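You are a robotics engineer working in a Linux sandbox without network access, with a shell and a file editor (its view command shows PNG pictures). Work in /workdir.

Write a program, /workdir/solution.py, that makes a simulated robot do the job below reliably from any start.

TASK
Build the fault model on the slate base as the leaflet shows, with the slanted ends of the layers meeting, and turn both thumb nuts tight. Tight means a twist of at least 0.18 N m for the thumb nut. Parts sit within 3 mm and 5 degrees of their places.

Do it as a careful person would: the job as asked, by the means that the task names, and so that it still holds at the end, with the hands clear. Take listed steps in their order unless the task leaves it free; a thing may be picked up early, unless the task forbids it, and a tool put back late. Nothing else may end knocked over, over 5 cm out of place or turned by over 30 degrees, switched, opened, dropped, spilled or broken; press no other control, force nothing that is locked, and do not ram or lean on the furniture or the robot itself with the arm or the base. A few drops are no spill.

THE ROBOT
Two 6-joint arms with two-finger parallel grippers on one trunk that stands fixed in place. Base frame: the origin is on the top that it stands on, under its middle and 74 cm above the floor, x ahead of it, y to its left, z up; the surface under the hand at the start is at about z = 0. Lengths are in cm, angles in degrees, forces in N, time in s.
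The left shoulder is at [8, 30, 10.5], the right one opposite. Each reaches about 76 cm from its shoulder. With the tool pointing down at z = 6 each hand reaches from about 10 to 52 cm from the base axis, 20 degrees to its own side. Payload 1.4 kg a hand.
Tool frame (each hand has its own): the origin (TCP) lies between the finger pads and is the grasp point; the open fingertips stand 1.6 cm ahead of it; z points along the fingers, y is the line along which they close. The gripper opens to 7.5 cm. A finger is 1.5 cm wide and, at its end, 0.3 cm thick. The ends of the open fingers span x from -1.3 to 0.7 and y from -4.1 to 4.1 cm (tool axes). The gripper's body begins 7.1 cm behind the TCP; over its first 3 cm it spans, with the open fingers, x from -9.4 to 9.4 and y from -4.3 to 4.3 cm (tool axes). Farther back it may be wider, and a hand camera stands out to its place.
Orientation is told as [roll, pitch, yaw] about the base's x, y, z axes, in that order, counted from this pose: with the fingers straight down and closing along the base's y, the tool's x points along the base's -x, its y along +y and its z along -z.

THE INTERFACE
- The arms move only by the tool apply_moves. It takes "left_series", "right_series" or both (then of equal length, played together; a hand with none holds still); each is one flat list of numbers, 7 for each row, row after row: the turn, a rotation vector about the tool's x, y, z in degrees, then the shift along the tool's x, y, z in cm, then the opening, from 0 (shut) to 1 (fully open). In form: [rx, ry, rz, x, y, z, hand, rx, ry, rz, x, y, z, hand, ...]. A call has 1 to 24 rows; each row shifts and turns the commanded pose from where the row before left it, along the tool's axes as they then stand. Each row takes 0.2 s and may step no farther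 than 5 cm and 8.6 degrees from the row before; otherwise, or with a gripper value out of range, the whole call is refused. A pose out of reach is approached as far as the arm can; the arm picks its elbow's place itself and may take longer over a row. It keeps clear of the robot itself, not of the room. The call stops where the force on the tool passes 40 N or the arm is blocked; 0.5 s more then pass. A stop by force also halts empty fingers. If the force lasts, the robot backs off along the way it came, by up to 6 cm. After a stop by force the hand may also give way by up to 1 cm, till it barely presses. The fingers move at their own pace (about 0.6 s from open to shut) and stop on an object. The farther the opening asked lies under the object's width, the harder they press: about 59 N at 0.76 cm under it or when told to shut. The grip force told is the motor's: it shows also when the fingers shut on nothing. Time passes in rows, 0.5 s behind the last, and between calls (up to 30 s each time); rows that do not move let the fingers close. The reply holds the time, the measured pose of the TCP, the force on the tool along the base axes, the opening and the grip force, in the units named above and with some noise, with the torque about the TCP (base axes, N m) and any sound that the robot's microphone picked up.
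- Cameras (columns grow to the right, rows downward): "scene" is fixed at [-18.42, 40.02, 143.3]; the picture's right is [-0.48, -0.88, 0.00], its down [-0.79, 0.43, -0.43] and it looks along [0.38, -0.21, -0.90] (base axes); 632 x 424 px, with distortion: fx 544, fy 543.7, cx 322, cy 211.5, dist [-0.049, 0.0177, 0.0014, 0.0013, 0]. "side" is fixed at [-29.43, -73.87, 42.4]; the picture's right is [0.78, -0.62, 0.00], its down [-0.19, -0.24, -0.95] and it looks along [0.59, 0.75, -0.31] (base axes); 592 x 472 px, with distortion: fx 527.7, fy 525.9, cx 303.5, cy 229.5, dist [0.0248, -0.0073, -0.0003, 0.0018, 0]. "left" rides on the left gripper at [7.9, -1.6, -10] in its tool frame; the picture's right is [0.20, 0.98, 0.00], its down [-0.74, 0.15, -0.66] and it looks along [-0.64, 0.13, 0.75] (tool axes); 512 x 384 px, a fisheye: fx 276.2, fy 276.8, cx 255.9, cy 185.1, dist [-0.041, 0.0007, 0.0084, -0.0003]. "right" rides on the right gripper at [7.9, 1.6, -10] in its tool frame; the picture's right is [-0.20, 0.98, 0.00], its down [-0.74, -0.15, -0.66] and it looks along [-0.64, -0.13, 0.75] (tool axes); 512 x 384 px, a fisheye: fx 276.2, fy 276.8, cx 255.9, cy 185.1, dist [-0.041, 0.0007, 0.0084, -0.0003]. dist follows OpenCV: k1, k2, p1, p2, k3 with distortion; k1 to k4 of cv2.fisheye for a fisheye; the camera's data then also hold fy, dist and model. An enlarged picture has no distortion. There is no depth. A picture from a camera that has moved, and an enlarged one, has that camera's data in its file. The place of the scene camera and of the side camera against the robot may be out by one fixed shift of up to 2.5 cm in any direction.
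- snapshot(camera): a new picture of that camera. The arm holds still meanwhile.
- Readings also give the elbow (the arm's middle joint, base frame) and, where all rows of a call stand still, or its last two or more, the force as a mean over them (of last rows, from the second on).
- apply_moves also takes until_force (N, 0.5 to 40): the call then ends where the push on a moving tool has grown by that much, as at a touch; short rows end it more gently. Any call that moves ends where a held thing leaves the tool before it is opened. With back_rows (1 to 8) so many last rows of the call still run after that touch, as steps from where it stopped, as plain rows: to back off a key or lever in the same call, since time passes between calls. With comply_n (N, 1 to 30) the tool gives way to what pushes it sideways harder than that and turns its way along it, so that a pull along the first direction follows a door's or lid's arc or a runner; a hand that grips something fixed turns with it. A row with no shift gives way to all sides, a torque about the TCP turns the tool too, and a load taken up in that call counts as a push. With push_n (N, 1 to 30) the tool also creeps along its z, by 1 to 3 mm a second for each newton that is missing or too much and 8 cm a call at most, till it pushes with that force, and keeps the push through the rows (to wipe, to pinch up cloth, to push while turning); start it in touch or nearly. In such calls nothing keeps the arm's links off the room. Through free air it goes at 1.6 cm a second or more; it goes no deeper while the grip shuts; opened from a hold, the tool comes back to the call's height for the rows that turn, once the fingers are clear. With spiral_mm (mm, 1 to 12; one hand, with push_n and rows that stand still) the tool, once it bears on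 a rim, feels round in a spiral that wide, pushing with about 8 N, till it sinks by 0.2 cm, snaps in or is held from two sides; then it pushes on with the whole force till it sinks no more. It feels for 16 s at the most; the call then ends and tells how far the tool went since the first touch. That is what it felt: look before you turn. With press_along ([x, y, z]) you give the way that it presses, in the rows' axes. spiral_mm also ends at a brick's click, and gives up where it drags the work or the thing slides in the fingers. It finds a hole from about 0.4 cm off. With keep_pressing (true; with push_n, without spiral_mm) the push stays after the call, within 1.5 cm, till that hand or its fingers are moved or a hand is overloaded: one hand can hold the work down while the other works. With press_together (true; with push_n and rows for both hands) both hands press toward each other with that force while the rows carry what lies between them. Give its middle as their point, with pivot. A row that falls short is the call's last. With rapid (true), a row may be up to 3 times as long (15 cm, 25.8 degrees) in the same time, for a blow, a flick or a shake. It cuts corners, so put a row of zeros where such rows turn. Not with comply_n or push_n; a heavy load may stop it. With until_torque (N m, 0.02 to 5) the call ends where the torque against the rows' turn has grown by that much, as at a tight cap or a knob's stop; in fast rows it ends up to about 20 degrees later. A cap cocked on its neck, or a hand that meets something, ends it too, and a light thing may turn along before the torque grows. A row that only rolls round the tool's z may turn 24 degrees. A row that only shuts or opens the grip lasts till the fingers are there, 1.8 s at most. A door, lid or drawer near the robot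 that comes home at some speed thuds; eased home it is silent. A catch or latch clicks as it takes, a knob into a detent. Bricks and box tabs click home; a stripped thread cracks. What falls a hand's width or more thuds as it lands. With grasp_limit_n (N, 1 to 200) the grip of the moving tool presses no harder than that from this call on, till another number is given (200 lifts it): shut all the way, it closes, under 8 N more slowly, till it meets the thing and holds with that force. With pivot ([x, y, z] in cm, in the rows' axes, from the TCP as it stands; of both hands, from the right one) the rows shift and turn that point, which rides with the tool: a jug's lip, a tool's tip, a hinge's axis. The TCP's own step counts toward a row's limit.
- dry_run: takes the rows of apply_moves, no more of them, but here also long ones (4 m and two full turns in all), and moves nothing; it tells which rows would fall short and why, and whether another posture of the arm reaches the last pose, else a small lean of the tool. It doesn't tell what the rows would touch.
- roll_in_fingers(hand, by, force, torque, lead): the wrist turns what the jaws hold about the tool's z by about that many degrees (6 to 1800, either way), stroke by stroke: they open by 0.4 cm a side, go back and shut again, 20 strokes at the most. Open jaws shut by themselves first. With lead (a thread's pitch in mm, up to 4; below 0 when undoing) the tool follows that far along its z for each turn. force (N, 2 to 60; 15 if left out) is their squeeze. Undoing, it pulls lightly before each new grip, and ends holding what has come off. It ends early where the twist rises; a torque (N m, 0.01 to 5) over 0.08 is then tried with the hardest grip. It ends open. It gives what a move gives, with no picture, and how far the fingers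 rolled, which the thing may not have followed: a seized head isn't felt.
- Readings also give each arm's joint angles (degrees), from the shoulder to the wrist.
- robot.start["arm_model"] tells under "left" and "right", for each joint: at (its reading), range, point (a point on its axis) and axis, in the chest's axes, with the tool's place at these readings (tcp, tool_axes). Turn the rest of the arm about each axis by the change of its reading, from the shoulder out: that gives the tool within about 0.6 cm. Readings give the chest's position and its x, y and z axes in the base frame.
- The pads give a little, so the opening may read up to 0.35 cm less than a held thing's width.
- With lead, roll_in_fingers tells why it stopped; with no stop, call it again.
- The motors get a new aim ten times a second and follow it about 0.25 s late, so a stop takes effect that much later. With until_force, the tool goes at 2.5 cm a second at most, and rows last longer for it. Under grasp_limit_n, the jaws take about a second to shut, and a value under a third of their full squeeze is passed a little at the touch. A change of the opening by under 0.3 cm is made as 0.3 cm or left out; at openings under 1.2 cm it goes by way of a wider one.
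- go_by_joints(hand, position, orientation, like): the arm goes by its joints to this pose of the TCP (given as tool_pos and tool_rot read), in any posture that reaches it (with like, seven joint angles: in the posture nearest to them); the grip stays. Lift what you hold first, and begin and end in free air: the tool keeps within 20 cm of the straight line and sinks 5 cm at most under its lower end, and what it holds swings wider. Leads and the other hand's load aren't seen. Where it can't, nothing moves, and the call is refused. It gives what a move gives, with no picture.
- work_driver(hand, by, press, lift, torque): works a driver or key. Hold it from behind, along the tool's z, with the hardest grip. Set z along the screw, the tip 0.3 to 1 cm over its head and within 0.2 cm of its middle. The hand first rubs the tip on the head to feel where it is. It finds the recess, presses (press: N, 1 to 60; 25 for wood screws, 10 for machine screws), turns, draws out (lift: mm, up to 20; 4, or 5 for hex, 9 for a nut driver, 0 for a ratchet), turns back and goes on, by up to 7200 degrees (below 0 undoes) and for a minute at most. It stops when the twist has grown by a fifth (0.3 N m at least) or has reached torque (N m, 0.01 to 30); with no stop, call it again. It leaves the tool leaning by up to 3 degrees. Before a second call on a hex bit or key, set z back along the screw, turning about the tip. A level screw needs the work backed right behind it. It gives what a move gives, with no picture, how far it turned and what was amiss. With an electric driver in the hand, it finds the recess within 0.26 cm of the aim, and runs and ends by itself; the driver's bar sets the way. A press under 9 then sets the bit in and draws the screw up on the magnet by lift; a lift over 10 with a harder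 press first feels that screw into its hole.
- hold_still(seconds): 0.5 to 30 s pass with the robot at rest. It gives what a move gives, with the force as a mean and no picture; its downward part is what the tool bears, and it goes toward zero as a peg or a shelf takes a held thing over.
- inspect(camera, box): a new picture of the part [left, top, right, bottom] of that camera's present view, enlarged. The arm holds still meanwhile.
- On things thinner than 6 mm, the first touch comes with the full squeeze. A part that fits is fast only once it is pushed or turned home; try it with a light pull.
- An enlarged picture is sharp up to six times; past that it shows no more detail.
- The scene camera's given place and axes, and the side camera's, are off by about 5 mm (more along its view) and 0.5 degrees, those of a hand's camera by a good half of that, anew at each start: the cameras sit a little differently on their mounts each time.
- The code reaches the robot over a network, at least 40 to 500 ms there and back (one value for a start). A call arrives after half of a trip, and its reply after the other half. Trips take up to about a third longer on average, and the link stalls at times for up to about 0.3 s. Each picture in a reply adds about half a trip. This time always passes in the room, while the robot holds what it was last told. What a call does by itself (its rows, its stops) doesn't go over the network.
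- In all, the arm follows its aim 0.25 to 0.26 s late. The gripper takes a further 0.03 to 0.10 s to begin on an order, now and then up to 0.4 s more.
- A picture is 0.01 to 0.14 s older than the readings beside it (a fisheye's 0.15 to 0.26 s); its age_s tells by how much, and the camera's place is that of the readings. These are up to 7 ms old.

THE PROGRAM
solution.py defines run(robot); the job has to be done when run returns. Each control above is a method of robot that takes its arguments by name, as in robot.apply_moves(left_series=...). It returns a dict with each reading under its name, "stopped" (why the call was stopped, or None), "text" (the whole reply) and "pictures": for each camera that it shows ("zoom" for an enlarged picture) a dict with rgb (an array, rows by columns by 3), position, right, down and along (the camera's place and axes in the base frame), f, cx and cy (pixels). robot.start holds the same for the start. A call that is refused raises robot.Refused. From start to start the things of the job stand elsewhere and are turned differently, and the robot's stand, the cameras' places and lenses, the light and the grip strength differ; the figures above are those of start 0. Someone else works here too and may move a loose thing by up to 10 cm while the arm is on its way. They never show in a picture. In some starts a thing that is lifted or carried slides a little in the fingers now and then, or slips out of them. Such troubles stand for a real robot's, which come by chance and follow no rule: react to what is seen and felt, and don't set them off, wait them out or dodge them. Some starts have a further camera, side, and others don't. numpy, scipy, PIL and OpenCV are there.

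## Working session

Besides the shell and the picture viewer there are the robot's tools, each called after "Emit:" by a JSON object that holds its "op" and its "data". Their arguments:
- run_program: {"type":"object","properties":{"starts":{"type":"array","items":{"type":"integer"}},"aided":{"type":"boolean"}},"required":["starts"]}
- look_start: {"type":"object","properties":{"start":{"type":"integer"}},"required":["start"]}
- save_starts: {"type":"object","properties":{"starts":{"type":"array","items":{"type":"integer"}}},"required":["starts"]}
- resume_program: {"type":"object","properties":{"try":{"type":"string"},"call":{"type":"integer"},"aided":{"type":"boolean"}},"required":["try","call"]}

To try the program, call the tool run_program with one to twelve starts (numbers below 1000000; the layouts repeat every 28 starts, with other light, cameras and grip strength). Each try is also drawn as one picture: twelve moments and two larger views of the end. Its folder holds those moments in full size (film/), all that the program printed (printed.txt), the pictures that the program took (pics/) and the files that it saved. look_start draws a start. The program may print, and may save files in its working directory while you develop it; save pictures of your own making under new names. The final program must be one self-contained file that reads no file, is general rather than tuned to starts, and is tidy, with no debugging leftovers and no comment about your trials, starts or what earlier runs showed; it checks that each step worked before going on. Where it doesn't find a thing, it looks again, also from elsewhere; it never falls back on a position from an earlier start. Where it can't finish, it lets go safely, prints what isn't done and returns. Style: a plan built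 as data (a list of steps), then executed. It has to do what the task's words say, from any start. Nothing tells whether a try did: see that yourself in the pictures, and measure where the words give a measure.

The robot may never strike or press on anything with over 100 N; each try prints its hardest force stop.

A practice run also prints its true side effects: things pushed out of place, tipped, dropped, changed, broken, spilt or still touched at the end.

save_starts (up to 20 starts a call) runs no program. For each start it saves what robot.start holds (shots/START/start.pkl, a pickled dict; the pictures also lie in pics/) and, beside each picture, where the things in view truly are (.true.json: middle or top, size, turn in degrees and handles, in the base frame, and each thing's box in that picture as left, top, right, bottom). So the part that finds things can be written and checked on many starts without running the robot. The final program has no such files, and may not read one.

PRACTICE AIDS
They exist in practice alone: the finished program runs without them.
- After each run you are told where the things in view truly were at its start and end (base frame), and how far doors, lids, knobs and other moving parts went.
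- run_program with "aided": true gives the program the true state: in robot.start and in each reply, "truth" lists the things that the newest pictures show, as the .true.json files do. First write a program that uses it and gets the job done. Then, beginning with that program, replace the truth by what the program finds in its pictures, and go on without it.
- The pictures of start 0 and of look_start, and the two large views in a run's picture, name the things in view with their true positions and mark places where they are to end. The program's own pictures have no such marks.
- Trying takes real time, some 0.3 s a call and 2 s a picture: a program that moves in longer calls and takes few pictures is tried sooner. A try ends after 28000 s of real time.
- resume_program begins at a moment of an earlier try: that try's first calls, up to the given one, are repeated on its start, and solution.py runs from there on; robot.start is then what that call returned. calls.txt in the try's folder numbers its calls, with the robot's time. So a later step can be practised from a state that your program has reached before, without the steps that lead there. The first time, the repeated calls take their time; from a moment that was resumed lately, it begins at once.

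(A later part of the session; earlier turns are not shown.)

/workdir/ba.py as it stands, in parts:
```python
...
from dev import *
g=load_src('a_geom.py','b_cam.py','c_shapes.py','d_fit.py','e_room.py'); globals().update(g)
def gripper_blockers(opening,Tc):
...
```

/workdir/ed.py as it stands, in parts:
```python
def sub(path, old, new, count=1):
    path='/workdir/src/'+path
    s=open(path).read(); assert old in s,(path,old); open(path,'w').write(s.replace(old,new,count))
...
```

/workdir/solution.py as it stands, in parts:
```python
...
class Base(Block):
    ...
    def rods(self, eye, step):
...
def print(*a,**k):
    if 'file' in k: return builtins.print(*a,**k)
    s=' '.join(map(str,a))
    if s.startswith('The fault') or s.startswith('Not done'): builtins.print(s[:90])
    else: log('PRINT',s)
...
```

```bash
cd /workdir && python3 final.py && python3 -c "import solution; print(solution.run)" && rm -rf src_048 && cp -r src src_048 && sed -n 1,220p solution.py; grep -n "#" solution.py | grep -v "# -----" | head -40; grep -n "open(\|pickle\|truth\|log(\|DEV" solution.py
```

```text
undefined set() 
unused {None, '_'} 
long [] 2727
<function run at 0x7f05f4c1b380>
import cmath
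import copy
import functools
import itertools
import math

import numpy as np
import cv2
from scipy import ndimage
from scipy.spatial import ConvexHull
from scipy.spatial.distance import cdist
from scipy.spatial.transform import Rotation

# ---------------------------------------------------------------- geometry
# A pose is a 4 x 4 matrix, in cm.

DOWN = np.diag([-1.0, 1.0, -1.0])
UP = np.array([0.0, 0.0, 1.0])


def pose(R=None, p=(0, 0, 0)):
    T = np.eye(4)
    if R is not None:
        T[:3, :3] = R
    T[:3, 3] = p
    return T


def shift(x=0.0, y=0.0, z=0.0):
    return pose(None, (x, y, z))


def rot(vector):
    """Rotation matrix of a rotation vector in degrees."""
    return cv2.Rodrigues(np.radians(np.asarray(vector, float)))[0]


def rotvec(R):
    return Rotation.from_matrix(R[:3, :3]).as_rotvec(degrees=True)


def turn(x=0.0, y=0.0, z=0.0):
    return pose(rot((x, y, z)))


def inv(T):
    R = T[:3, :3].T
    return pose(R, -R @ T[:3, 3])


def apply(T, points):
    return np.asarray(points, float) @ T[:3, :3].T + T[:3, 3]


def flat(x, y, yaw, z=0.0):
    return pose(rot((0, 0, yaw)), (x, y, z))


def yaw_of(T):
    return np.degrees(np.arctan2(T[1, 0], T[0, 0]))


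def tilt_of(T):
    return np.degrees(np.arccos(np.clip(T[2, 2], -1, 1)))


def wrap(angle):
    return (angle + 180.0) % 360.0 - 180.0


def gap(A, B):
    """Distance and angle between two poses."""
    cos = (np.trace(A[:3, :3].T @ B[:3, :3]) - 1) / 2
    return np.linalg.norm(A[:3, 3] - B[:3, 3]), np.degrees(np.arccos(np.clip(cos, -1, 1)))


def blend(A, B, t):
    R = A[:3, :3] @ rot(t * rotvec(A[:3, :3].T @ B[:3, :3]))
    return pose(R, (1 - t) * A[:3, 3] + t * B[:3, 3])


def tool_pose(reading, side):
    R = Rotation.from_euler("xyz", reading[side + "_tool_rot"], degrees=True).as_matrix()
    return pose(R @ DOWN, reading[side + "_tool_pos"])


class Kinematics:
    """One arm: a turning foot, three parallel hinges, a side hinge and a roll.

    Joint values count from the posture with the upper arm upright and the tool down.
    """

    USED = [0, 1, 3, 4, 5, 6]
    ZERO = np.array([0.0, 0.0, 90.0, 90.0, 90.0, 0.0])
    AXES = np.array([[0, 0, 1], [0, 1, 0], [0, 1, 0], [0, 1, 0], [1, 0, 0], [0, 0, 1]], float)

    def __init__(self, model, chest):
        at = np.array(model["at"])[self.USED]
        T, points, signs = np.eye(4), [], []
        for k, i in enumerate(self.USED):
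            point, axis = np.array(model["point"][i]) + chest, np.array(model["axis"][i])
            points.append(apply(T, point))
            signs.append(np.sign(T[:3, :3] @ axis @ self.AXES[k]))
            R = rot(axis * (self.ZERO[k] - at[k]))
            T = T @ pose(R, point - R @ point)
        self.signs = np.array(signs)
        self.limits = np.sort((np.array(model["range"])[self.USED] - self.ZERO[:, None]) * self.signs[:, None])
        self.points = np.array(points)
        self.points[:, 1] = points[0][1]
        self.points[4] = self.points[5] = (points[5][0], points[0][1], points[4][2])
        self.foot = self.points[0]
        self.home = pose(DOWN, apply(T, np.array(model["tcp"]) + chest))
        self.home[1, 3] = self.foot[1]
        self.wrist = apply(inv(self.home), self.points[4])

    def joints(self, reading):
        return (np.array(reading)[self.USED] - self.ZERO) * self.signs

    def frames(self, q):
        """How each link is moved from the zero posture; q may hold many postures."""
        angle = np.radians(q)[..., None, None]
        K = np.cross(np.eye(3), self.AXES[:, None])
        R = np.eye(3) + np.sin(angle) * K + (1 - np.cos(angle)) * (K @ K)
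        T = np.tile(np.eye(4), R.shape[:-2] + (1, 1))
        T[..., :3, :3], T[..., :3, 3] = R, self.points - (R @ self.points[:, :, None])[..., 0]
        for i in range(1, 6):
            T[..., i, :, :] = T[..., i - 1, :, :] @ T[..., i, :, :]
        return T

    def forward(self, q):
        return self.frames(q)[..., 5, :, :] @ self.home

    def inverse(self, T):
        """Joint values for a tool pose, or None where the arm is too short."""
        P = self.points
        W = T[:3, :3] @ self.wrist + T[:3, 3]
        dx, dy = W[0] - P[0, 0], W[1] - P[0, 1]
        swing = math.atan2(dy, dx)
        c, s = math.cos(swing), math.sin(swing)
        M = np.array([[c, s, 0], [-s, c, 0], [0, 0, 1]]) @ T[:3, :3] @ DOWN
        side = math.asin(max(-1.0, min(1.0, -M[1, 2])))
        pitch, roll = math.atan2(M[0, 2], M[2, 2]), math.atan2(M[1, 0], M[1, 1])
        upper, fore, hand = (complex(d[2], d[0]) for d in np.diff(P[1:5], axis=0))
        reach = complex(W[2] - P[1, 2], math.hypot(dx, dy) - P[1, 0] + P[0, 0]) - hand * cmath.exp(1j * pitch)
        cos = (abs(reach) ** 2 - abs(upper) ** 2 - abs(fore) ** 2) / (2 * abs(upper) * abs(fore))
        if abs(cos) >= 1:
            return None
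        elbow = math.acos(cos) - cmath.phase(fore / upper)
        shoulder = cmath.phase(reach / (upper + fore * cmath.exp(1j * elbow)))
        return np.degrees([swing, shoulder, elbow, pitch - shoulder - elbow, side, roll])

    def margin(self, q):
        """Degrees that the tightest joint has to spare; a nearly stretched elbow counts as tight."""
        if q is None:
            return -90.0
        return min((q - self.limits[:, 0]).min(), (self.limits[:, 1] - q).min(), q[2] + 62.0)


# ---------------------------------------------------------------- cameras


class View:
    """A picture with its lens; T is the camera's pose (x right, y down, z along)."""

    def __init__(self, picture):
        self.rgb = np.ascontiguousarray(picture["rgb"])
        self.levels = self.rgb.astype(np.float32)
        self.height, self.width = self.rgb.shape[:2]
        u, _, v = np.linalg.svd(np.array([picture["right"], picture["down"], picture["along"]], float).T)
        self.T = pose(u @ v, picture["position"])
        self.f = np.array([picture["f"], picture.get("fy", picture["f"])], float)
        self.centre = np.array([picture["cx"], picture["cy"]], float)
        self.model = picture.get("model")
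        self.dist = np.array(picture["dist"], float) if self.model else None
        self.blur = 1.0 if self.model else 1.3

    def pixels(self, local):
        """Pixels of points that are given in the camera's own frame."""
        local = np.asarray(local, float)
        xy, z = local[..., :2], local[..., 2:]
        if self.model == "fisheye":
            r = np.maximum(np.linalg.norm(xy, axis=-1, keepdims=True), 1e-9)
            a = np.arctan2(r, z)
            k, a2 = self.dist, a * a
            xy = xy / r * a * (1 + a2 * (k[0] + a2 * (k[1] + a2 * (k[2] + a2 * k[3]))))
        else:
            xy = xy / np.maximum(z, 1e-3)
            if self.model:
                k1, k2, p1, p2, k3 = self.dist
                x, y = xy[..., 0], xy[..., 1]
                r2 = x * x + y * y
                gain = 1 + r2 * (k1 + r2 * (k2 + r2 * k3))
                xy = np.stack([x * gain + 2 * p1 * x * y + p2 * (r2 + 2 * x * x),
                               y * gain + p1 * (r2 + 2 * y * y) + 2 * p2 * x * y], -1)
        return xy * self.f + self.centre

    def project(self, points):
        return self.pixels(apply(inv(self.T), points))

    def rays(self, pixels):
        """Unit directions, in the camera's own frame, of pixels."""
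        pixels = np.asarray(pixels, float).reshape(-1, 2)
        xy = (pixels - self.centre) / self.f
        if self.model == "fisheye":
            r = np.maximum(np.linalg.norm(xy, axis=1, keepdims=True), 1e-9)
            a, k = r.copy(), self.dist
            for _ in range(8):
                a2 = a * a
                a = r / (1 + a2 * (k[0] + a2 * (k[1] + a2 * (k[2] + a2 * k[3]))))
            return np.hstack([xy / r * np.sin(a), np.cos(a)])
        if self.model:
            xy = cv2.undistortPoints(xy[:, None], np.eye(3), self.dist)[:, 0]
        out = np.hstack([xy, np.ones((len(xy), 1))])
        return out / np.linalg.norm(out, axis=1, keepdims=True)

    def on_plane(self, pixels, z=0.0):
        rays = self.rays(pixels) @ self.T[:3, :3].T
        return self.T[:3, 3] + rays * ((z - self.T[2, 3]) / rays[:, 2:])


15:# A pose is a 4 x 4 matrix, in cm.
222:# The base's frame lies on the table under its middle, x along the rods, the label toward -y.
223:# A layer's frame lies on its underside at the inner hole, x toward its square end.
847:# The cameras' places, the arms' true joint angles and the places of the things are estimated
848:# together from all sightings. The table's top is z = 0.
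1099:    # What the arm can reach
1177:    # Finding a way
1269:    # Moving
1462:    # Pictures
1588:# Colours against that of the table's top, as logarithms: brightness, red over green, green over blue.
672:        smooth = cv2.GaussianBlur(np.log(view.levels + 30), (0, 0), blur)
945:    DEVIATION = (0.4, 0.4, 0.4, 1.4, 1.4, 1.4)
965:    DEVIATION = np.r_[(0.6, 0.7, 1.0, 3.0, 3.0, 3.0), (0.05, 0.03, 0.04, 0.2, 0.3, 0.6),
971:        self.index = estimate.add(self.GUESS, self.DEVIATION)
1419:        self.scene = self.estimate.add(np.zeros(6), FixedEye.DEVIATION)
1609:        self.top = np.median(np.log(view.levels[near[:, 1], near[:, 0]] + 10), 0)
1614:        light = np.log(cv2.GaussianBlur(view.levels, (0, 0), blur) + 10) - self.top
1990:    return -side * np.clip(math.log((levels[0] + 10) / (levels[1] + 10)) / 0.28 - 1, -1, 1)
```

```bash
cd /workdir && cat src/f_calib.py
```

```text
# ---------------------------------------------------------------- what is not known exactly
# The cameras' places, the arms' true joint angles and the places of the things are estimated
# together from all sightings. The table's top is z = 0.


class Estimate:
    """All unknown numbers; the newest sightings are weighed anew each time, older ones are folded in."""

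    WINDOW = 45

    def __init__(self):
        self.value, self.pull = np.zeros(0), np.zeros(0)
        self.information, self.covariance = np.zeros((0, 0)), np.zeros((0, 0))
        self.sightings, self.fresh = [], 0

    def add(self, guess, deviation):
        index, variance = len(self.value) + np.arange(len(guess)), np.square(deviation)
        self.value, self.pull = np.r_[self.value, guess], np.r_[self.pull, guess / variance]
        self.information, self.covariance = (np.pad(M, (0, len(guess))) for M in (self.information, self.covariance))
        self.information[index, index], self.covariance[index, index] = 1 / variance, variance
        return index

    def tie(self, index, J, miss, deviation):
        """Know that a miss, which depends on some unknowns by J, is truly small."""
        self.information[np.ix_(index, index)] += J.T @ J / deviation ** 2
        self.pull[index] += J.T @ (J @ self.value[index] - miss) / deviation ** 2
        self.solve()

    @staticmethod
    def predict(eye, spot):
        """A spot's pose in a camera's frame, and how it depends on which unknowns."""
        (C, by_eye), (W, by_spot) = eye.model(), spot.model()
        return inv(C) @ W, adjoint(inv(W)) @ np.c_[-by_eye, by_spot], np.r_[eye.index, spot.index]

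    def expect(self, eye, spot):
        T, J, index = self.predict(eye, spot)
        return T, J @ self.covariance[np.ix_(index, index)] @ J.T + eye.jitter(T)

    def record(self, eye, spot, fit):
        information = np.linalg.solve(3 * np.eye(6) + fit.information @ eye.jitter(fit.T), fit.information)
        self.sightings.append((eye, spot, fit.free, (information + information.T) / 2))
        self.fresh += 1

    def weigh_in(self, sighting, H, b, trusted=False):
        """Add a sighting to the normal equations; one that disagrees counts less."""
        eye, spot, seen, information = sighting
        T, J, index = self.predict(eye, spot)
        miss = offset(seen, T)
        JW = J.T @ information / (1.0 if trusted else 1 + miss @ information @ miss / 12)
        H[np.ix_(index, index)] += JW @ J
        b[index] += JW @ (J @ self.value[index] - miss)

    def solve(self):
        for stage in range(6):
            H, b = self.information.copy(), self.pull.copy()
            for age, sighting in enumerate(reversed(self.sightings)):
                self.weigh_in(sighting, H, b, stage == 0 and age < self.fresh)
            self.covariance = np.linalg.inv(H)
            before, self.value = self.value, self.covariance @ b
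            if stage and np.abs(self.value - before).max() < 0.03:
                break
        self.fresh = 0
        while len(self.sightings) > self.WINDOW:
            self.weigh_in(self.sightings.pop(0), self.information, self.pull)


class Spot:
    """Where a thing rests, for as long as nobody moves it."""

    def __init__(self, estimate, T, slack, swivel):
        self.estimate = estimate
        self.index = estimate.add((T[0, 3], T[1, 3], yaw_of(T)), (slack, slack, swivel))
        self.rest = inv(flat(*estimate.value[self.index])) @ T

    def model(self):
        x, y, yaw = self.estimate.value[self.index]
        return flat(x, y, yaw) @ self.rest, adjoint(shift(x, y))[:, [3, 4, 2]]

    def turned_round(self):
        spot = copy.copy(self)
        spot.rest = self.rest @ turn(z=180)
        return spot


class Guess:
    """A pose that is only tried out."""

    index = np.zeros(0, int)

    def __init__(self, T):
        self.T = T

    def model(self):
        return self.T, np.zeros((6, 0))


class FixedEye:
    """The true pose of a picture from a fixed camera."""

    DEVIATION = (0.4, 0.4, 0.4, 1.4, 1.4, 1.4)

    def __init__(self, estimate, index, read):
        self.estimate, self.index, self.read = estimate, index, read

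    def model(self):
        T = about(self.read[:3, 3], self.estimate.value[self.index]) @ self.read
        return T, adjoint(shift(*T[:3, 3]))

    @staticmethod
    def jitter(T):
        return leeway(0.15, 0.15, 0.15, 0.04, 0.04, 0.04)


class ArmModel:
    """How an arm truly stands at given motor angles: offsets, play, sag under its weight, foot, camera mount."""

    MASSES = np.array([1.3, 1.0, 0.45, 0.4, 0.7])
    GRIPPER_CENTRE = (-3.5, 0.0, -9.0)
    GUESS = np.r_[np.zeros(6), (-0.13, 0.04, 0.05, 0.4, 0.85, 1.0), (0, -0.6, 0, 0, 0, 0), np.zeros(6)]
    DEVIATION = np.r_[(0.6, 0.7, 1.0, 3.0, 3.0, 3.0), (0.05, 0.03, 0.04, 0.2, 0.3, 0.6),
                      (0.5, 0.7, 0.3, 2.0, 2.0, 1.0), (0.25, 0.25, 0.25, 0.3, 0.3, 0.3)]

    def __init__(self, estimate, kin, q):
        """In the starting posture q the tool may be turned by degrees, but is shifted by millimetres only."""
        self.estimate, self.kin = estimate, kin
        self.index = estimate.add(self.GUESS, self.DEVIATION)
        T, J = HandEye(self, q, 0.0, kin.forward(q)).model()
        estimate.tie(self.index[:18], (adjoint(shift(*-T[:3, 3])) @ J)[3:, :18], (T - kin.forward(q))[:3, 3], 0.4)

    def errors(self):
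        return self.estimate.value[self.index].reshape(4, 6)

    def stand(self):
        return about(self.kin.foot, self.errors()[2])

    def mount(self):
        return about(CAMERA * (1, 0, 1), self.errors()[3])

    def axes(self, frames):
        frames = np.array(frames)
        return (np.einsum("nij,nj->ni", frames[:, :3, :3], self.kin.AXES),
                np.einsum("nij,nj->ni", frames[:, :3, :3], self.kin.points) + frames[:, :3, 3])

    def loads(self, q, play):
        """What makes each joint give: the way the foot last turned, and gravity's torques in N m."""
        frames = self.kin.frames(q)
        axes, points = self.axes(frames)
        gripper = apply(frames[5] @ self.kin.home, self.GRIPPER_CENTRE)
        centres = np.vstack([(points[1:4] + points[2:5]) / 2, points[4], gripper])
        levers = [self.MASSES[i:] @ (centres[i:] - points[i + 1]) for i in range(5)]
        return np.r_[play, (np.cross(levers, -0.0981 * UP) * axes[1:]).sum(1)]

    def true_joints(self, q, loads):
        offsets, give = self.errors()[:2]
        return q + offsets + give * loads

    def tool(self, q, play):
        return self.stand() @ self.kin.forward(self.true_joints(q, self.loads(q, play)))

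    def motor_joints(self, T, play=0.0):
        """Motor angles that put the tool at a true pose, or None."""
        q = self.kin.inverse(inv(self.stand()) @ T)
        if q is None:
            return None
        offsets, give = self.errors()[:2]
        return q - offsets - give * self.loads(q - offsets, play)


class HandEye:
    """The true pose of a picture from a hand's camera."""

    def __init__(self, arm_model, q, play, read):
        self.arm, self.index, self.q = arm_model, arm_model.index, q
        self.loads = arm_model.loads(q, play)
        self.on_tool = inv(arm_model.kin.forward(q)) @ read

    def model(self):
        arm = self.arm
        stand = arm.stand()
        frames = stand @ np.array(arm.kin.frames(arm.true_joints(self.q, self.loads)))
        axes, points = arm.axes(frames)
        joints = np.c_[axes, np.cross(points, axes) * (np.pi / 180)].T
        tool = frames[5] @ arm.kin.home
        mounts = shift(*arm.kin.foot), tool @ shift(*CAMERA * (1, 0, 1))
        J = np.hstack([joints, joints * self.loads, *map(adjoint, mounts)])
        return tool @ arm.mount() @ self.on_tool, J

    @staticmethod
    def jitter(T):
        A = adjoint(inv(T))
        return A @ leeway(0.08, 0.08, 0.08, 0.03, 0.03, 0.03) @ A.T
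```

```bash
cd /workdir && python3 - <<'EOF'
from ed import *
sub('a_geom.py','import cmath\n','''"""Build the fault model on the slate base and turn both thumb nuts tight.

Things are found by their colours and measured by their outlines. Each arm is calibrated against the base, and every
part is measured in the fingers before it goes onto its rods. make_plan lists the steps; run carries them out.
"""

import cmath
''')
EOF
python3 final.py && python3 -c "import solution; print(solution.run)" && rm -rf src_048 && cp -r src src_048 && cp solution.py keep/solution_048.py && md5sum solution.py
```

```text
undefined set() 
unused {None, '_'} 
long [] 2733
<function run at 0x7f1921f9b380>
8ab93a6a0a8f6b91e96918488d9a022b  solution.py
```

Emit:
{"op": "run_program", "data": {"starts": [248,249,250,251,252,253,254,255,256,257,258,259]}}

```text
start 248: the program ran to its end; ended at 1339 s after 891 calls; force stops 0; side effects: none; picture: runs/048_start248/film.png
truly, at the start (base frame, cm): slate base middle [37.1, 5.5, 6.7], turned -95.0 degrees; pink layer middle [46.1, 28.3, 1.2], turned -83.0 degrees; red layer middle [14.4, -0.9, 0.8], turned 93.0 degrees; black layer middle [58.6, 46.2, 0.7], turned -126.0 degrees; blue layer middle [27.0, -19.1, 0.8], turned -55.0 degrees; cream layer middle [18.4, 52.7, 1.0], turned 7.0 degrees; green layer middle [14.6, -15.3, 0.7], turned 15.0 degrees; red layer middle [19.1, -36.3, 0.8], turned -149.0 degrees; black layer middle [38.4, 38.7, 0.7], turned -91.0 degrees; blue layer middle [32.0, -39.9, 0.8], turned 142.0 degrees; cream layer middle [20.8, 15.7, 1.0], turned -141.0 degrees; yellow layer middle [42.0, -26.8, 1.2], turned -111.0 degrees; green layer middle [26.5, 33.8, 0.7], turned -115.0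 degrees; thumb nut middle [47.9, 13.5, 0.7], turned 88.0 degrees; thumb nut middle [25.1, 3.5, 0.7], turned 180.0 degrees; leaflet middle [62.7, -0.2, 13.3], turned -94.0 degrees
truly, at the end (base frame, cm): slate base middle [37.1, 5.5, 6.7], turned -95.0 degrees; pink layer middle [37.5, 9.6, 3.4], turned -95.0 degrees; red layer middle [37.5, 10.2, 5.4], turned -96.0 degrees; black layer middle [37.7, 10.5, 6.8], turned -95.0 degrees; blue layer middle [37.6, 10.9, 8.3], turned -95.0 degrees; cream layer middle [37.6, 11.2, 10.1], turned -95.0 degrees; green layer middle [37.7, 11.7, 11.7], turned -96.0 degrees; red layer middle [36.6, -0.6, 3.0], turned -95.0 degrees; black layer middle [36.5, -0.3, 4.4], turned -95.0 degrees; blue layer middle [36.6, 0.1, 5.9], turned -95.0 degrees; cream layer middle [36.7, 0.6, 7.7], turned -95.0 degrees; yellow layer middle [36.6, 1.1, 9.9], turned -95.0 degrees; green layer middle [36.7, 1.4, 11.7], turned -94.0 degrees; thumb nut middle [36.6, 0.4, 13.1], turned 82.0 degrees; thumb nut middle [37.6, 10.7, 13.1], turned -167.0 degrees
The fault model is built and both thumb nuts are tight.

start 249: the program ran to its end; ended at 1407 s after 815 calls; force stops 0; side effects: none; picture: runs/048_start249/film.png
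truly, at the start (base frame, cm): slate base middle [30.3, -6.8, 6.7], turned -83.0 degrees; pink layer middle [22.9, 22.7, 1.2], turned 62.0 degrees; red layer middle [34.2, -41.2, 0.8], turned 20.0 degrees; black layer middle [35.6, 25.4, 0.7], turned -61.0 degrees; blue layer middle [43.7, -55.6, 0.8], turned 53.0 degrees; cream layer middle [5.0, 12.4, 1.0], turned -168.0 degrees; green layer middle [44.5, -24.1, 0.7], turned -69.0 degrees; red layer middle [16.5, -19.7, 0.8], turned 31.0 degrees; black layer middle [52.4, 25.6, 0.7], turned 134.0 degrees; blue layer middle [53.1, -40.4, 0.8], turned -170.0 degrees; cream layer middle [22.0, 39.5, 1.0], turned -139.0 degrees; yellow layer middle [45.0, -7.8, 1.2], turned -83.0 degrees; green layer middle [14.9, -0.9, 0.7], turned 18.0 degrees; thumb nut middle [25.0, 11.9, 0.7], turned 30.0 degrees; thumb nut middle [43.5, 2.9, 0.7], turned -33.0 degrees; leaflet middle [60.1, -5.9, 13.3], turned -83.0 degrees
truly, at the end (base frame, cm): slate base middle [30.3, -6.8, 6.7], turned -83.0 degrees; pink layer middle [29.8, -2.7, 3.4], turned -83.0 degrees; red layer middle [29.7, -2.1, 5.4], turned -83.0 degrees; black layer middle [29.7, -1.7, 6.8], turned -83.0 degrees; blue layer middle [29.6, -1.4, 8.3], turned -83.0 degrees; cream layer middle [29.6, -1.1, 10.1], turned -84.0 degrees; green layer middle [29.6, -0.6, 11.7], turned -83.0 degrees; red layer middle [31.0, -12.8, 3.0], turned -83.0 degrees; black layer middle [30.9, -12.5, 4.4], turned -83.0 degrees; blue layer middle [30.8, -12.2, 5.9], turned -83.0 degrees; cream layer middle [30.8, -11.7, 7.7], turned -83.0 degrees; yellow layer middle [30.7, -11.1, 9.9], turned -84.0 degrees; green layer middle [30.7, -10.9, 11.7], turned -83.0 degrees;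 thumb nut middle [29.7, -1.6, 13.1], turned 33.0 degrees; thumb nut middle [30.9, -11.9, 13.1], turned -15.0 degrees; plaster spine middle [22.3, 70.0, 3.0], turned -84.0 degrees
The fault model is built and both thumb nuts are tight.

start 250: the program ran to its end; ended at 1485 s after 988 calls; force stops 0; side effects: none; picture: runs/048_start250/film.png
truly, at the start (base frame, cm): slate base middle [34.1, -6.2, 6.7], turned -96.0 degrees; pink layer middle [46.2, -3.9, 1.2], turned 70.0 degrees; red layer middle [15.2, -31.3, 0.8], turned -100.0 degrees; black layer middle [31.6, 43.1, 0.7], turned 45.0 degrees; blue layer middle [23.6, -26.7, 0.8], turned -96.0 degrees; cream layer middle [24.4, 30.8, 1.0], turned -63.0 degrees; green layer middle [46.8, -49.2, 0.7], turned -108.0 degrees; red layer middle [33.2, -33.3, 0.8], turned -78.0 degrees; black layer middle [51.9, 30.7, 0.7], turned -84.0 degrees; blue layer middle [14.0, -48.0, 0.8], turned -64.0 degrees; cream layer middle [17.1, 11.2, 1.0], turned -111.0 degrees; yellow layer middle [42.5, -28.8, 1.2], turned 78.0 degrees; green layer middle [52.2, 19.0, 0.7], turned -4.0 degrees; thumb nut middle [20.0, -0.5, 0.7], turned 9.0 degrees; thumb nut middle [12.2, -19.5, 0.7], turned -87.0 degrees; leaflet middle [60.9, -9.0, 13.3], turned -96.0 degrees
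truly, at the end (base frame, cm): slate base middle [34.1, -6.2, 6.7], turned -96.0 degrees; pink layer middle [34.5, -2.1, 3.4], turned -98.0 degrees; red layer middle [34.7, -1.6, 5.4], turned -96.0 degrees; black layer middle [34.7, -1.2, 6.8], turned -95.0 degrees; blue layer middle [34.6, -0.9, 8.3], turned -96.0 degrees; cream layer middle [34.7, -0.5, 10.1], turned -96.0 degrees; green layer middle [34.7, -0.1, 11.7], turned -96.0 degrees; red layer middle [33.4, -12.3, 3.0], turned -96.0 degrees; black layer middle [33.5, -12.1, 4.4], turned -96.0 degrees; blue layer middle [33.6, -11.6, 5.9], turned -97.0 degrees; cream layer middle [33.6, -11.1, 7.7], turned -96.0 degrees; yellow layer middle [33.7, -10.6, 9.9], turned -96.0 degrees; green layer middle [33.7, -10.4, 11.7], turned -96.0 degrees; thumb nut middle [33.6, -11.4, 13.1], turned 21.0 degrees; thumb nut middle [34.7, -1.0, 13.1], turned -86.0 degrees; plaster spine middle [41.0, 73.2, 3.0], turned -96.0 degrees
The fault model is built and both thumb nuts are tight.

start 251: the program ran to its end; ended at 2607 s after 1270 calls; force stops 0; side effects: none; picture: runs/048_start251/film.png
truly, at the start (base frame, cm): slate base middle [34.9, 22.4, 6.7], turned -93.0 degrees; pink layer middle [34.9, 47.9, 1.2], turned -105.0 degrees; red layer middle [15.1, -11.4, 0.8], turned 149.0 degrees; black layer middle [58.8, 57.5, 0.7], turned 147.0 degrees; blue layer middle [24.6, 0.4, 0.8], turned -93.0 degrees; cream layer middle [8.0, 54.5, 1.0], turned 137.0 degrees; green layer middle [15.5, -0.6, 0.7], turned 89.0 degrees; red layer middle [32.1, 2.4, 0.8], turned -105.0 degrees; black layer middle [17.4, 33.4, 0.7], turned -137.0 degrees; blue layer middle [45.0, -7.0, 0.8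], turned -175.0 degrees; cream layer middle [19.5, 17.4, 1.0], turned 133.0 degrees; yellow layer middle [30.6, -18.9, 1.2], turned -37.0 degrees; green layer middle [46.8, 30.0, 0.7], turned 83.0 degrees; thumb nut middle [44.6, 12.8, 0.7], turned 146.0 degrees; thumb nut middle [38.7, 1.0, 0.7], turned -25.0 degrees; leaflet middle [61.8, 23.1, 13.3], turned -91.0 degrees
truly, at the end (base frame, cm): slate base middle [44.2, 34.0, 6.7], turned -81.0 degrees; pink layer middle [43.6, 38.1, 3.4], turned -79.0 degrees; red layer middle [43.4, 38.6, 5.4], turned -82.0 degrees; black layer middle [43.4, 38.9, 6.9], turned -81.0 degrees; blue layer middle [43.3, 39.3, 8.3], turned -81.0 degrees; cream layer middle [43.2, 39.7, 10.1], turned -81.0 degrees; green layer middle [15.5, -0.6, 0.7], turned 89.0 degrees; red layer middle [32.1, 2.4, 0.8], turned -105.0 degrees; black layer middle [17.4, 33.4, 0.7], turned -137.0 degrees; blue layer middle [45.0, -7.0, 0.8], turned -175.0 degrees; cream layer middle [19.5, 17.4, 1.0], turned 133.0 degrees; yellow layer middle [30.6, -18.9, 1.2], turned -37.0 degrees; green layer middle [56.3, 37.2, 0.7], turned 83.0 degrees; thumb nut middle [45.0, 12.8, 0.7], turned 136.0 degrees; thumb nut middle [38.7, 1.0, 0.7], turned -25.0 degrees; binding bar middle [21.4, -91.7, 4.7], turned -93.0 degrees
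Trouble with the step to put the left black layer on its rods: the left black layer is not as it seemed
Trouble with the step to put the left black layer on its rods: the left hand is held up
Trouble with the step to put the left black layer on its rods: the base is not where it was
Trouble with the step to put the left green layer on its rods: the left green layer is not as it seemed
Trouble with the step to put the left green layer on its rods: not found: left green layer
Trouble with the step to put the left green layer on its rods: not found: left green layer
Trouble with the step to put the left green layer on its rods: not found: left green layer
Trouble with the step to put the left green layer on its rods: not found: left green layer
Trouble with the step to put the left green layer on its rods: not found: left green layer
Trouble with the step to put the left green layer on its rods: not found: left green layer
Trouble with the step to put the left green layer on its rods: not found: left green layer
Trouble with the step to put the left green layer on its rods: not found: left green layer
Trouble with the step to put the left green layer on its rods: not found: left green layer
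Trouble with the step to put the left green layer on its rods: not found: left green layer
Trouble with the step to put the left green layer on its rods: not found: left green layer
Not done: put the left green layer on its rods; put the right red layer on its rods; put the right black layer on its rods; put the right blue layer on its rods; put the right cream layer on its rods; put the right yellow layer on its rods; put the right green layer on its rods; screw the left thumb nut tight; screw the right thumb nut tight; take the hands clear.

start 252: the program ran to its end; ended at 1614 s after 970 calls; force stops 0; side effects: none; picture: runs/048_start252/film.png
truly, at the start (base frame, cm): slate base middle [40.8, 9.0, 6.7], turned 100.0 degrees; pink layer middle [50.7, 48.9, 1.2], turned 72.0 degrees; red layer middle [28.9, -35.6, 0.8], turned -102.0 degrees; black layer middle [38.7, 55.0, 0.7], turned 155.0 degrees; blue layer middle [36.5, -14.4, 0.8], turned -37.0 degrees; cream layer middle [26.2, 29.0, 1.0], turned 100.0 degrees; green layer middle [56.9, -27.1, 0.7], turned 99.0 degrees; red layer middle [39.0, -36.7, 0.8], turned -81.0 degrees; black layer middle [27.3, 44.9, 0.7], turned 4.0 degrees; blue layer middle [10.6, -9.2, 0.8], turned -58.0 degrees; cream layer middle [19.7, 3.1, 1.0], turned 88.0 degrees; yellow layer middle [46.3, -15.7, 1.2], turned -91.0 degrees; green layer middle [43.0, 32.6, 0.7], turned 110.0 degrees; thumb nut middle [25.4, 17.1, 0.7], turned -114.0 degrees; thumb nut middle [15.4, -23.0, 0.7], turned -7.0 degrees; leaflet middle [62.7, 7.4, 13.3], turned -94.0 degrees
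truly, at the end (base frame, cm): slate base middle [40.8, 9.0, 6.7], turned 100.0 degrees; pink layer middle [41.6, 5.0, 3.4], turned 100.0 degrees; red layer middle [41.6, 4.4, 5.4], turned 101.0 degrees; black layer middle [41.6, 4.1, 6.8], turned 100.0 degrees; blue layer middle [41.8, 3.7, 8.3], turned 100.0 degrees; cream layer middle [41.8, 3.4, 10.1], turned 100.0 degrees; green layer middle [41.9, 3.0, 11.7], turned 102.0 degrees; red layer middle [39.7, 15.1, 3.0], turned 100.0 degrees; black layer middle [39.7, 14.7, 4.4], turned 100.0 degrees; blue layer middle [39.8, 14.4, 5.9], turned 100.0 degrees; cream layer middle [40.0, 13.9, 7.7], turned 100.0 degrees; yellow layer middle [40.1, 13.4, 9.9], turned 100.0 degrees; green layer middle [40.1, 13.1, 11.7], turned 100.0 degrees; thumb nut middle [41.7, 3.9, 13.1], turned -118.0 degrees; thumb nut middle [39.9, 14.2, 13.1], turned 80.0 degrees
Trouble with the step to put the left green layer on its rods: the left green layer is not as it seemed
Trouble with the step to put the right yellow layer on its rods: the right yellow layer is not as it seemed
The fault model is built and both thumb nuts are tight.

start 253: the program ran to its end; ended at 1641 s after 991 calls; force stops 0; side effects: none; picture: runs/048_start253/film.png
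truly, at the start (base frame, cm): slate base middle [39.1, -17.5, 6.7], turned -90.0 degrees; pink layer middle [19.0, -14.1, 1.2], turned 122.0 degrees; red layer middle [18.9, -28.4, 0.8], turned -164.0 degrees; black layer middle [43.7, 25.3, 0.7], turned 101.0 degrees; blue layer middle [24.0, -39.1, 0.8], turned -104.0 degrees; cream layer middle [22.5, 10.1, 1.0], turned -150.0 degrees; green layer middle [22.7, -68.9, 0.7], turned -65.0 degrees; red layer middle [20.4, -56.1, 0.8], turned -69.0 degrees; black layer middle [26.9, 21.8, 0.7], turned 74.0 degrees; blue layer middle [53.6, -50.2, 0.8], turned -108.0 degrees; cream layer middle [52.2, 11.8, 1.0], turned -116.0 degrees; yellow layer middle [40.3, -43.7, 1.2], turned -140.0 degrees; green layer middle [41.9, 8.7, 0.7], turned 106.0 degrees; thumb nut middle [11.5, 11.4, 0.7], turned -3.0 degrees; thumb nut middle [10.1, -6.8, 0.7], turned 109.0 degrees; leaflet middle [62.3, -19.9, 13.3], turned -79.0 degrees
truly, at the end (base frame, cm): slate base middle [39.1, -17.5, 6.7], turned -90.0 degrees; pink layer middle [39.0, -13.3, 3.4], turned -90.0 degrees; red layer middle [39.1, -12.7, 5.4], turned -90.0 degrees; black layer middle [39.0, -12.4, 6.8], turned -90.0 degrees; blue layer middle [39.0, -12.1, 8.3], turned -90.0 degrees; cream layer middle [39.0, -11.7, 10.1], turned -90.0 degrees; green layer middle [39.0, -11.2, 11.7], turned -90.0 degrees; red layer middle [39.0, -23.6, 3.0], turned -90.0 degrees; black layer middle [39.1, -23.3, 4.4], turned -90.0 degrees; blue layer middle [39.1, -23.0, 5.9], turned -90.0 degrees; cream layer middle [39.1, -22.4, 7.7], turned -91.0 degrees; yellow layer middle [39.1, -21.8, 9.9], turned -90.0 degrees; green layer middle [39.1, -21.6, 11.7], turned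 -90.0 degrees; thumb nut middle [39.1, -22.7, 13.1], turned -24.0 degrees; thumb nut middle [39.1, -12.3, 13.1], turned 9.0 degrees; plaster spine middle [26.5, 60.6, 3.0], turned -85.0 degrees
Trouble with the step to put the left black layer on its rods: the left arm was stopped: stopped in row 4 (left hand): the held thing left the tool; the commanded pose is now the measured one
The left black layer has left the fingers.
Trouble with the step to put the left cream layer on its rods: something is in the way of the left hand
The fault model is built and both thumb nuts are tight.

start 254: the program ran to its end; ended at 1458 s after 920 calls; force stops 0; side effects: none; picture: runs/048_start254/film.png
truly, at the start (base frame, cm): slate base middle [33.3, -15.6, 6.7], turned -82.0 degrees; pink layer middle [25.7, 23.4, 1.2], turned -118.0 degrees; red layer middle [38.0, -64.9, 0.8], turned 89.0 degrees; black layer middle [46.3, 20.1, 0.7], turned -177.0 degrees; blue layer middle [16.4, -43.9, 0.8], turned 102.0 degrees; cream layer middle [4.5, 12.2, 1.0], turned 163.0 degrees; green layer middle [46.5, -45.0, 0.7], turned -158.0 degrees; red layer middle [26.3, -38.9, 0.8], turned -39.0 degrees; black layer middle [29.7, 5.7, 0.7], turned 19.0 degrees; blue layer middle [30.5, -50.8, 0.8], turned 25.0 degrees; cream layer middle [19.8, -24.5, 1.0], turned 121.0 degrees; yellow layer middle [47.0, -23.0, 1.2], turned -87.0 degrees; green layer middle [43.6, -8.3, 0.7], turned 93.0 degrees; thumb nut middle [40.3, 5.4, 0.7], turned -160.0 degrees; thumb nut middle [15.5, -9.3, 0.7], turned 177.0 degrees; leaflet middle [61.3, -17.4, 13.3], turned -85.0 degrees
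truly, at the end (base frame, cm): slate base middle [33.3, -15.6, 6.7], turned -82.0 degrees; pink layer middle [32.7, -11.6, 3.4], turned -82.0 degrees; red layer middle [32.6, -11.0, 5.4], turned -82.0 degrees; black layer middle [32.5, -10.6, 6.8], turned -82.0 degrees; blue layer middle [32.5, -10.3, 8.3], turned -82.0 degrees; cream layer middle [32.5, -9.9, 10.1], turned -82.0 degrees; green layer middle [32.4, -9.4, 11.7], turned -82.0 degrees; red layer middle [34.1, -21.7, 3.0], turned -82.0 degrees; black layer middle [34.0, -21.4, 4.4], turned -81.0 degrees; blue layer middle [34.1, -21.0, 5.9], turned -81.0 degrees; cream layer middle [33.9, -20.5, 7.7], turned -82.0 degrees; yellow layer middle [33.9, -20.0, 9.9], turned -82.0 degrees; green layer middle [33.9, -19.6, 11.7], turned -82.0 degrees; thumb nut middle [34.0, -20.8, 13.1], turned -135.0 degrees; thumb nut middle [32.5, -10.5, 13.1], turned 127.0 degrees; plaster spine middle [23.8, 61.2, 3.0], turned -84.0 degrees
The fault model is built and both thumb nuts are tight.

start 255: the program ran to its end; ended at 1615 s after 883 calls; force stops 0; side effects: none; picture: runs/048_start255/film.png
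truly, at the start (base frame, cm): slate base middle [36.4, 7.2, 6.7], turned 91.0 degrees; pink layer middle [51.6, 40.2, 1.2], turned 170.0 degrees; red layer middle [24.9, -39.1, 0.8], turned 119.0 degrees; black layer middle [33.6, 36.7, 0.7], turned 164.0 degrees; blue layer middle [22.1, 1.5, 0.8], turned -24.0 degrees; cream layer middle [15.1, 52.5, 1.0], turned -61.0 degrees; green layer middle [43.5, -26.9, 0.7], turned -77.0 degrees; red layer middle [20.5, -11.6, 0.8], turned 107.0 degrees; black layer middle [36.4, 57.4, 0.7], turned -109.0 degrees; blue layer middle [42.8, -13.5, 0.8], turned 85.0 degrees; cream layer middle [47.3, 8.4, 1.0], turned 81.0 degrees; yellow layer middle [34.5, -17.3, 1.2], turned -82.0 degrees; green layer middle [7.9, 13.2, 0.7], turned -24.0 degrees; thumb nut middle [26.1, 24.8, 0.7], turned -134.0 degrees; thumb nut middle [21.9, -20.1, 0.7], turned -20.0 degrees; leaflet middle [61.9, 7.8, 13.3], turned -90.0 degrees
truly, at the end (base frame, cm): slate base middle [36.4, 7.2, 6.7], turned 91.0 degrees; pink layer middle [36.4, 3.1, 3.4], turned 91.0 degrees; red layer middle [36.5, 2.5, 5.4], turned 91.0 degrees; black layer middle [36.4, 2.1, 6.8], turned 91.0 degrees; blue layer middle [36.5, 1.9, 8.3], turned 91.0 degrees; cream layer middle [36.5, 1.5, 10.1], turned 92.0 degrees; green layer middle [36.5, 1.0, 11.7], turned 91.0 degrees; red layer middle [36.3, 13.3, 3.0], turned 90.0 degrees; black layer middle [36.3, 13.0, 4.4], turned 90.0 degrees; blue layer middle [36.3, 12.7, 5.9], turned 90.0 degrees; cream layer middle [36.3, 12.3, 7.7], turned 90.0 degrees; yellow layer middle [36.4, 11.7, 9.9], turned 90.0 degrees; green layer middle [36.4, 11.4, 11.7], turned 90.0 degrees; thumb nut middle [36.5, 2.0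, 13.1], turned -135.0 degrees; thumb nut middle [36.3, 12.4, 13.1], turned 23.0 degrees
Trouble with the step to put the left pink layer on its rods: the left pink layer is not as it seemed
The fault model is built and both thumb nuts are tight.

start 256: the program ran to its end; ended at 1776 s after 1011 calls; force stops 0; side effects: none; picture: runs/048_start256/film.png
truly, at the start (base frame, cm): slate base middle [40.4, 14.2, 6.7], turned -92.0 degrees; pink layer middle [25.2, 47.0, 1.2], turned 5.0 degrees; red layer middle [32.7, -25.1, 0.8], turned 152.0 degrees; black layer middle [49.4, 61.6, 0.7], turned 162.0 degrees; blue layer middle [26.0, -2.3, 0.8], turned -145.0 degrees; cream layer middle [25.7, 70.8, 1.0], turned -56.0 degrees; green layer middle [39.6, -6.3, 0.7], turned 12.0 degrees; red layer middle [12.2, -7.3, 0.8], turned -161.0 degrees; black layer middle [10.3, 52.2, 0.7], turned 174.0 degrees; blue layer middle [47.7, -22.3, 0.8], turned -9.0 degrees; cream layer middle [24.6, 34.3, 1.0], turned -123.0 degrees; yellow layer middle [25.2, 16.9, 1.2], turned 54.0 degrees; green layer middle [42.1, 46.0, 0.7], turned -92.0 degrees; thumb nut middle [11.4, 46.1, 0.7], turned 84.0 degrees; thumb nut middle [13.4, 8.1, 0.7], turned 39.0 degrees; leaflet middle [58.9, 32.6, 13.3], turned -86.0 degrees
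truly, at the end (base frame, cm): slate base middle [40.4, 14.2, 6.7], turned -92.0 degrees; pink layer middle [40.6, 18.4, 3.4], turned -92.0 degrees; red layer middle [40.7, 18.9, 5.4], turned -93.0 degrees; black layer middle [40.6, 19.2, 6.8], turned -93.0 degrees; blue layer middle [40.6, 19.6, 8.3], turned -92.0 degrees; cream layer middle [40.6, 19.9, 10.1], turned -92.0 degrees; green layer middle [40.7, 20.4, 11.7], turned -93.0 degrees; red layer middle [40.2, 8.2, 3.0], turned -93.0 degrees; black layer middle [40.2, 8.4, 4.4], turned -92.0 degrees; blue layer middle [40.2, 8.8, 5.9], turned -92.0 degrees; cream layer middle [40.2, 9.2, 7.7], turned -93.0 degrees; yellow layer middle [40.2, 9.8, 9.9], turned -92.0 degrees; green layer middle [40.2, 10.1, 11.7], turned -91.0 degrees; thumb nut middle [40.6, 19.4, 13.1], turned -36.0 degrees; thumb nut middle [40.2, 9.0, 13.1], turned 143.0 degrees
The fault model is built and both thumb nuts are tight.

start 257: the program ran to its end; ended at 1735 s after 957 calls; force stops 0; side effects: none; picture: runs/048_start257/film.png
truly, at the start (base frame, cm): slate base middle [37.2, 19.8, 6.7], turned -79.0 degrees; pink layer middle [37.0, 43.3, 1.2], turned -100.0 degrees; red layer middle [24.2, -22.7, 0.8], turned 18.0 degrees; black layer middle [50.1, 67.7, 0.7], turned 170.0 degrees; blue layer middle [14.1, 11.3, 0.8], turned 30.0 degrees; cream layer middle [26.3, 57.2, 1.0], turned 73.0 degrees; green layer middle [47.5, -27.7, 0.7], turned 92.0 degrees; red layer middle [44.2, -17.3, 0.8], turned 7.0 degrees; black layer middle [55.4, 56.6, 0.7], turned -67.0 degrees; blue layer middle [12.4, -10.1, 0.8], turned 50.0 degrees; cream layer middle [16.6, 23.8, 1.0], turned -96.0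 degrees; yellow layer middle [45.9, -3.9, 1.2], turned 42.0 degrees; green layer middle [53.2, 33.3, 0.7], turned 88.0 degrees; thumb nut middle [29.1, 45.7, 0.7], turned -40.0 degrees; thumb nut middle [27.2, -9.4, 0.7], turned 91.0 degrees
truly, at the end (base frame, cm): slate base middle [37.2, 19.8, 6.7], turned -79.0 degrees; pink layer middle [36.4, 23.8, 3.4], turned -79.0 degrees; red layer middle [36.3, 24.3, 5.4], turned -80.0 degrees; black layer middle [36.2, 24.7, 6.8], turned -79.0 degrees; blue layer middle [36.2, 25.0, 8.3], turned -78.0 degrees; cream layer middle [36.1, 25.4, 10.1], turned -79.0 degrees; green layer middle [36.0, 25.8, 11.7], turned -79.0 degrees; red layer middle [38.3, 13.7, 3.0], turned -79.0 degrees; black layer middle [38.3, 14.1, 4.4], turned -80.0 degrees; blue layer middle [38.3, 14.5, 5.9], turned -79.0 degrees; cream layer middle [38.2, 14.9, 7.7], turned -79.0 degrees; yellow layer middle [38.0, 15.4, 9.9], turned -79.0 degrees; green layer middle [37.9, 15.7, 11.7], turned -79.0 degrees; thumb nut middle [36.2, 24.9, 13.1], turned -64.0 degrees; thumb nut middle [38.2, 14.7, 13.1], turned 162.0 degrees
Trouble with the step to put the left black layer on its rods: the left black layer is not as it seemed
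The fault model is built and both thumb nuts are tight.

start 258: the program ran to its end; ended at 1836 s after 1050 calls; force stops 0; side effects: none; picture: runs/048_start258/film.png
truly, at the start (base frame, cm): slate base middle [35.6, 10.3, 6.7], turned -91.0 degrees; pink layer middle [38.4, 33.0, 1.2], turned -12.0 degrees; red layer middle [50.9, -40.9, 0.8], turned 111.0 degrees; black layer middle [51.9, 44.6, 0.7], turned 108.0 degrees; blue layer middle [27.4, -9.4, 0.8], turned 14.0 degrees; cream layer middle [17.7, 48.0, 1.0], turned 20.0 degrees; green layer middle [15.2, -22.5, 0.7], turned -179.0 degrees; red layer middle [51.4, -21.7, 0.8], turned -114.0 degrees; black layer middle [23.4, 35.2, 0.7], turned -161.0 degrees; blue layer middle [32.5, -20.9, 0.8], turned -97.0 degrees; cream layer middle [14.0, 15.6, 1.0], turned 121.0 degrees; yellow layer middle [21.8, -35.1, 1.2], turned 27.0 degrees; green layer middle [46.6, 20.7, 0.7], turned -89.0 degrees; thumb nut middle [39.9, 40.0, 0.7], turned 16.0 degrees; thumb nut middle [42.7, -10.8, 0.7], turned 176.0 degrees; leaflet middle [60.9, 7.9, 13.3], turned -93.0 degrees
truly, at the end (base frame, cm): slate base middle [35.6, 10.3, 6.7], turned -91.0 degrees; pink layer middle [35.7, 14.4, 3.4], turned -91.0 degrees; red layer middle [35.8, 14.9, 5.4], turned -91.0 degrees; black layer middle [35.8, 15.3, 6.8], turned -91.0 degrees; blue layer middle [35.8, 15.6, 8.3], turned -91.0 degrees; cream layer middle [35.7, 16.0, 10.1], turned -91.0 degrees; green layer middle [35.8, 16.5, 11.7], turned -92.0 degrees; red layer middle [35.5, 4.2, 3.0], turned -92.0 degrees; black layer middle [35.4, 4.4, 4.4], turned -91.0 degrees; blue layer middle [35.4, 4.8, 5.9], turned -91.0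 degrees; cream layer middle [35.5, 5.3, 7.7], turned -92.0 degrees; yellow layer middle [35.5, 5.8, 9.9], turned -91.0 degrees; green layer middle [35.5, 6.2, 11.7], turned -92.0 degrees; thumb nut middle [35.7, 15.5, 13.1], turned -59.0 degrees; thumb nut middle [35.5, 5.1, 13.1], turned -164.0 degrees
Trouble with the step to put the right cream layer on its rods: the right arm was stopped: stopped in row 4 (right hand): the held thing left the tool; the commanded pose is now the measured one
The right cream layer has left the fingers.
Trouble with the step to put the right yellow layer on its rods: the right arm was stopped: stopped in row 4 (right hand): the held thing left the tool; the commanded pose is now the measured one
The right yellow layer has left the fingers.
Trouble with the step to put the right yellow layer on its rods: the right yellow layer can't be made out
Trouble with the step to put the right yellow layer on its rods: the right yellow layer can't be made out
Trouble with the step to put the right yellow layer on its rods: the right yellow layer can't be made out
Trouble with the step to put the right yellow layer on its rods: the right arm was stopped: stopped in row 1 (right hand): the held thing left the tool; the commanded pose is now the measured one
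The right yellow layer has left the fingers.
The fault model is built and both thumb nuts are tight.

start 259: the program ran to its end; ended at 1739 s after 1081 calls; force stops 0; side effects: none; picture: runs/048_start259/film.png
truly, at the start (base frame, cm): slate base middle [36.9, -13.8, 6.7], turned -82.0 degrees; pink layer middle [44.4, 10.5, 1.2], turned 16.0 degrees; red layer middle [45.4, -55.2, 0.8], turned -154.0 degrees; black layer middle [52.7, 25.7, 0.7], turned -140.0 degrees; blue layer middle [35.3, -43.3, 0.8], turned -59.0 degrees; cream layer middle [12.6, 8.5, 1.0], turned 20.0 degrees; green layer middle [22.6, -35.7, 0.7], turned 69.0 degrees; red layer middle [47.3, -39.3, 0.8], turned 130.0 degrees; black layer middle [28.4, 34.4, 0.7], turned 9.0 degrees; blue layer middle [22.0, -48.3, 0.8], turned 0.0 degrees; cream layer middle [31.0, 7.5, 1.0], turned 66.0 degrees; yellow layer middle [21.5, -15.7, 1.2], turned 175.0 degrees; green layer middle [20.6, -4.4, 0.7], turned 0.0 degrees; thumb nut middle [10.1, -9.3, 0.7], turned -27.0 degrees; thumb nut middle [50.7, -14.9, 0.7], turned -175.0 degrees; leaflet middle [64.8, -14.5, 13.3], turned -87.0 degrees
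truly, at the end (base frame, cm): slate base middle [36.9, -13.8, 6.7], turned -82.0 degrees; pink layer middle [36.3, -9.7, 3.4], turned -83.0 degrees; red layer middle [36.2, -9.2, 5.4], turned -82.0 degrees; black layer middle [36.3, -8.8, 6.8], turned -82.0 degrees; blue layer middle [36.1, -8.5, 8.3], turned -82.0 degrees; cream layer middle [36.1, -8.1, 10.1], turned -82.0 degrees; green layer middle [36.0, -7.7, 11.7], turned -82.0 degrees; red layer middle [37.8, -19.9, 3.0], turned -82.0 degrees; black layer middle [37.7, -19.7, 4.4], turned -82.0 degrees; blue layer middle [37.6, -19.3, 5.9], turned -82.0 degrees; cream layer middle [37.7, -18.8, 7.7], turned -83.0 degrees; yellow layer middle [37.5, -18.2, 9.9], turned -81.0 degrees; green layer middle [37.4, -18.0, 11.7], turned -82.0 degrees; thumb nut middle [36.2, -8.7, 13.1], turned -2.0 degrees; thumb nut middle [37.6, -19.0, 13.1], turned -171.0 degrees; plaster spine middle [27.6, 64.9, 3.0], turned -84.0 degrees
Trouble with the step to put the right red layer on its rods: the right red layer lies badly in the fingers
The right red layer has left the fingers.
Trouble with the step to put the right cream layer on its rods: something is in the way of the left hand
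Trouble with the step to put the right green layer on its rods: the right arm was stopped: stopped in row 4 (right hand): the held thing left the tool; the commanded pose is now the measured one
The right green layer has left the fingers.
The fault model is built and both thumb nuts are tight.
```

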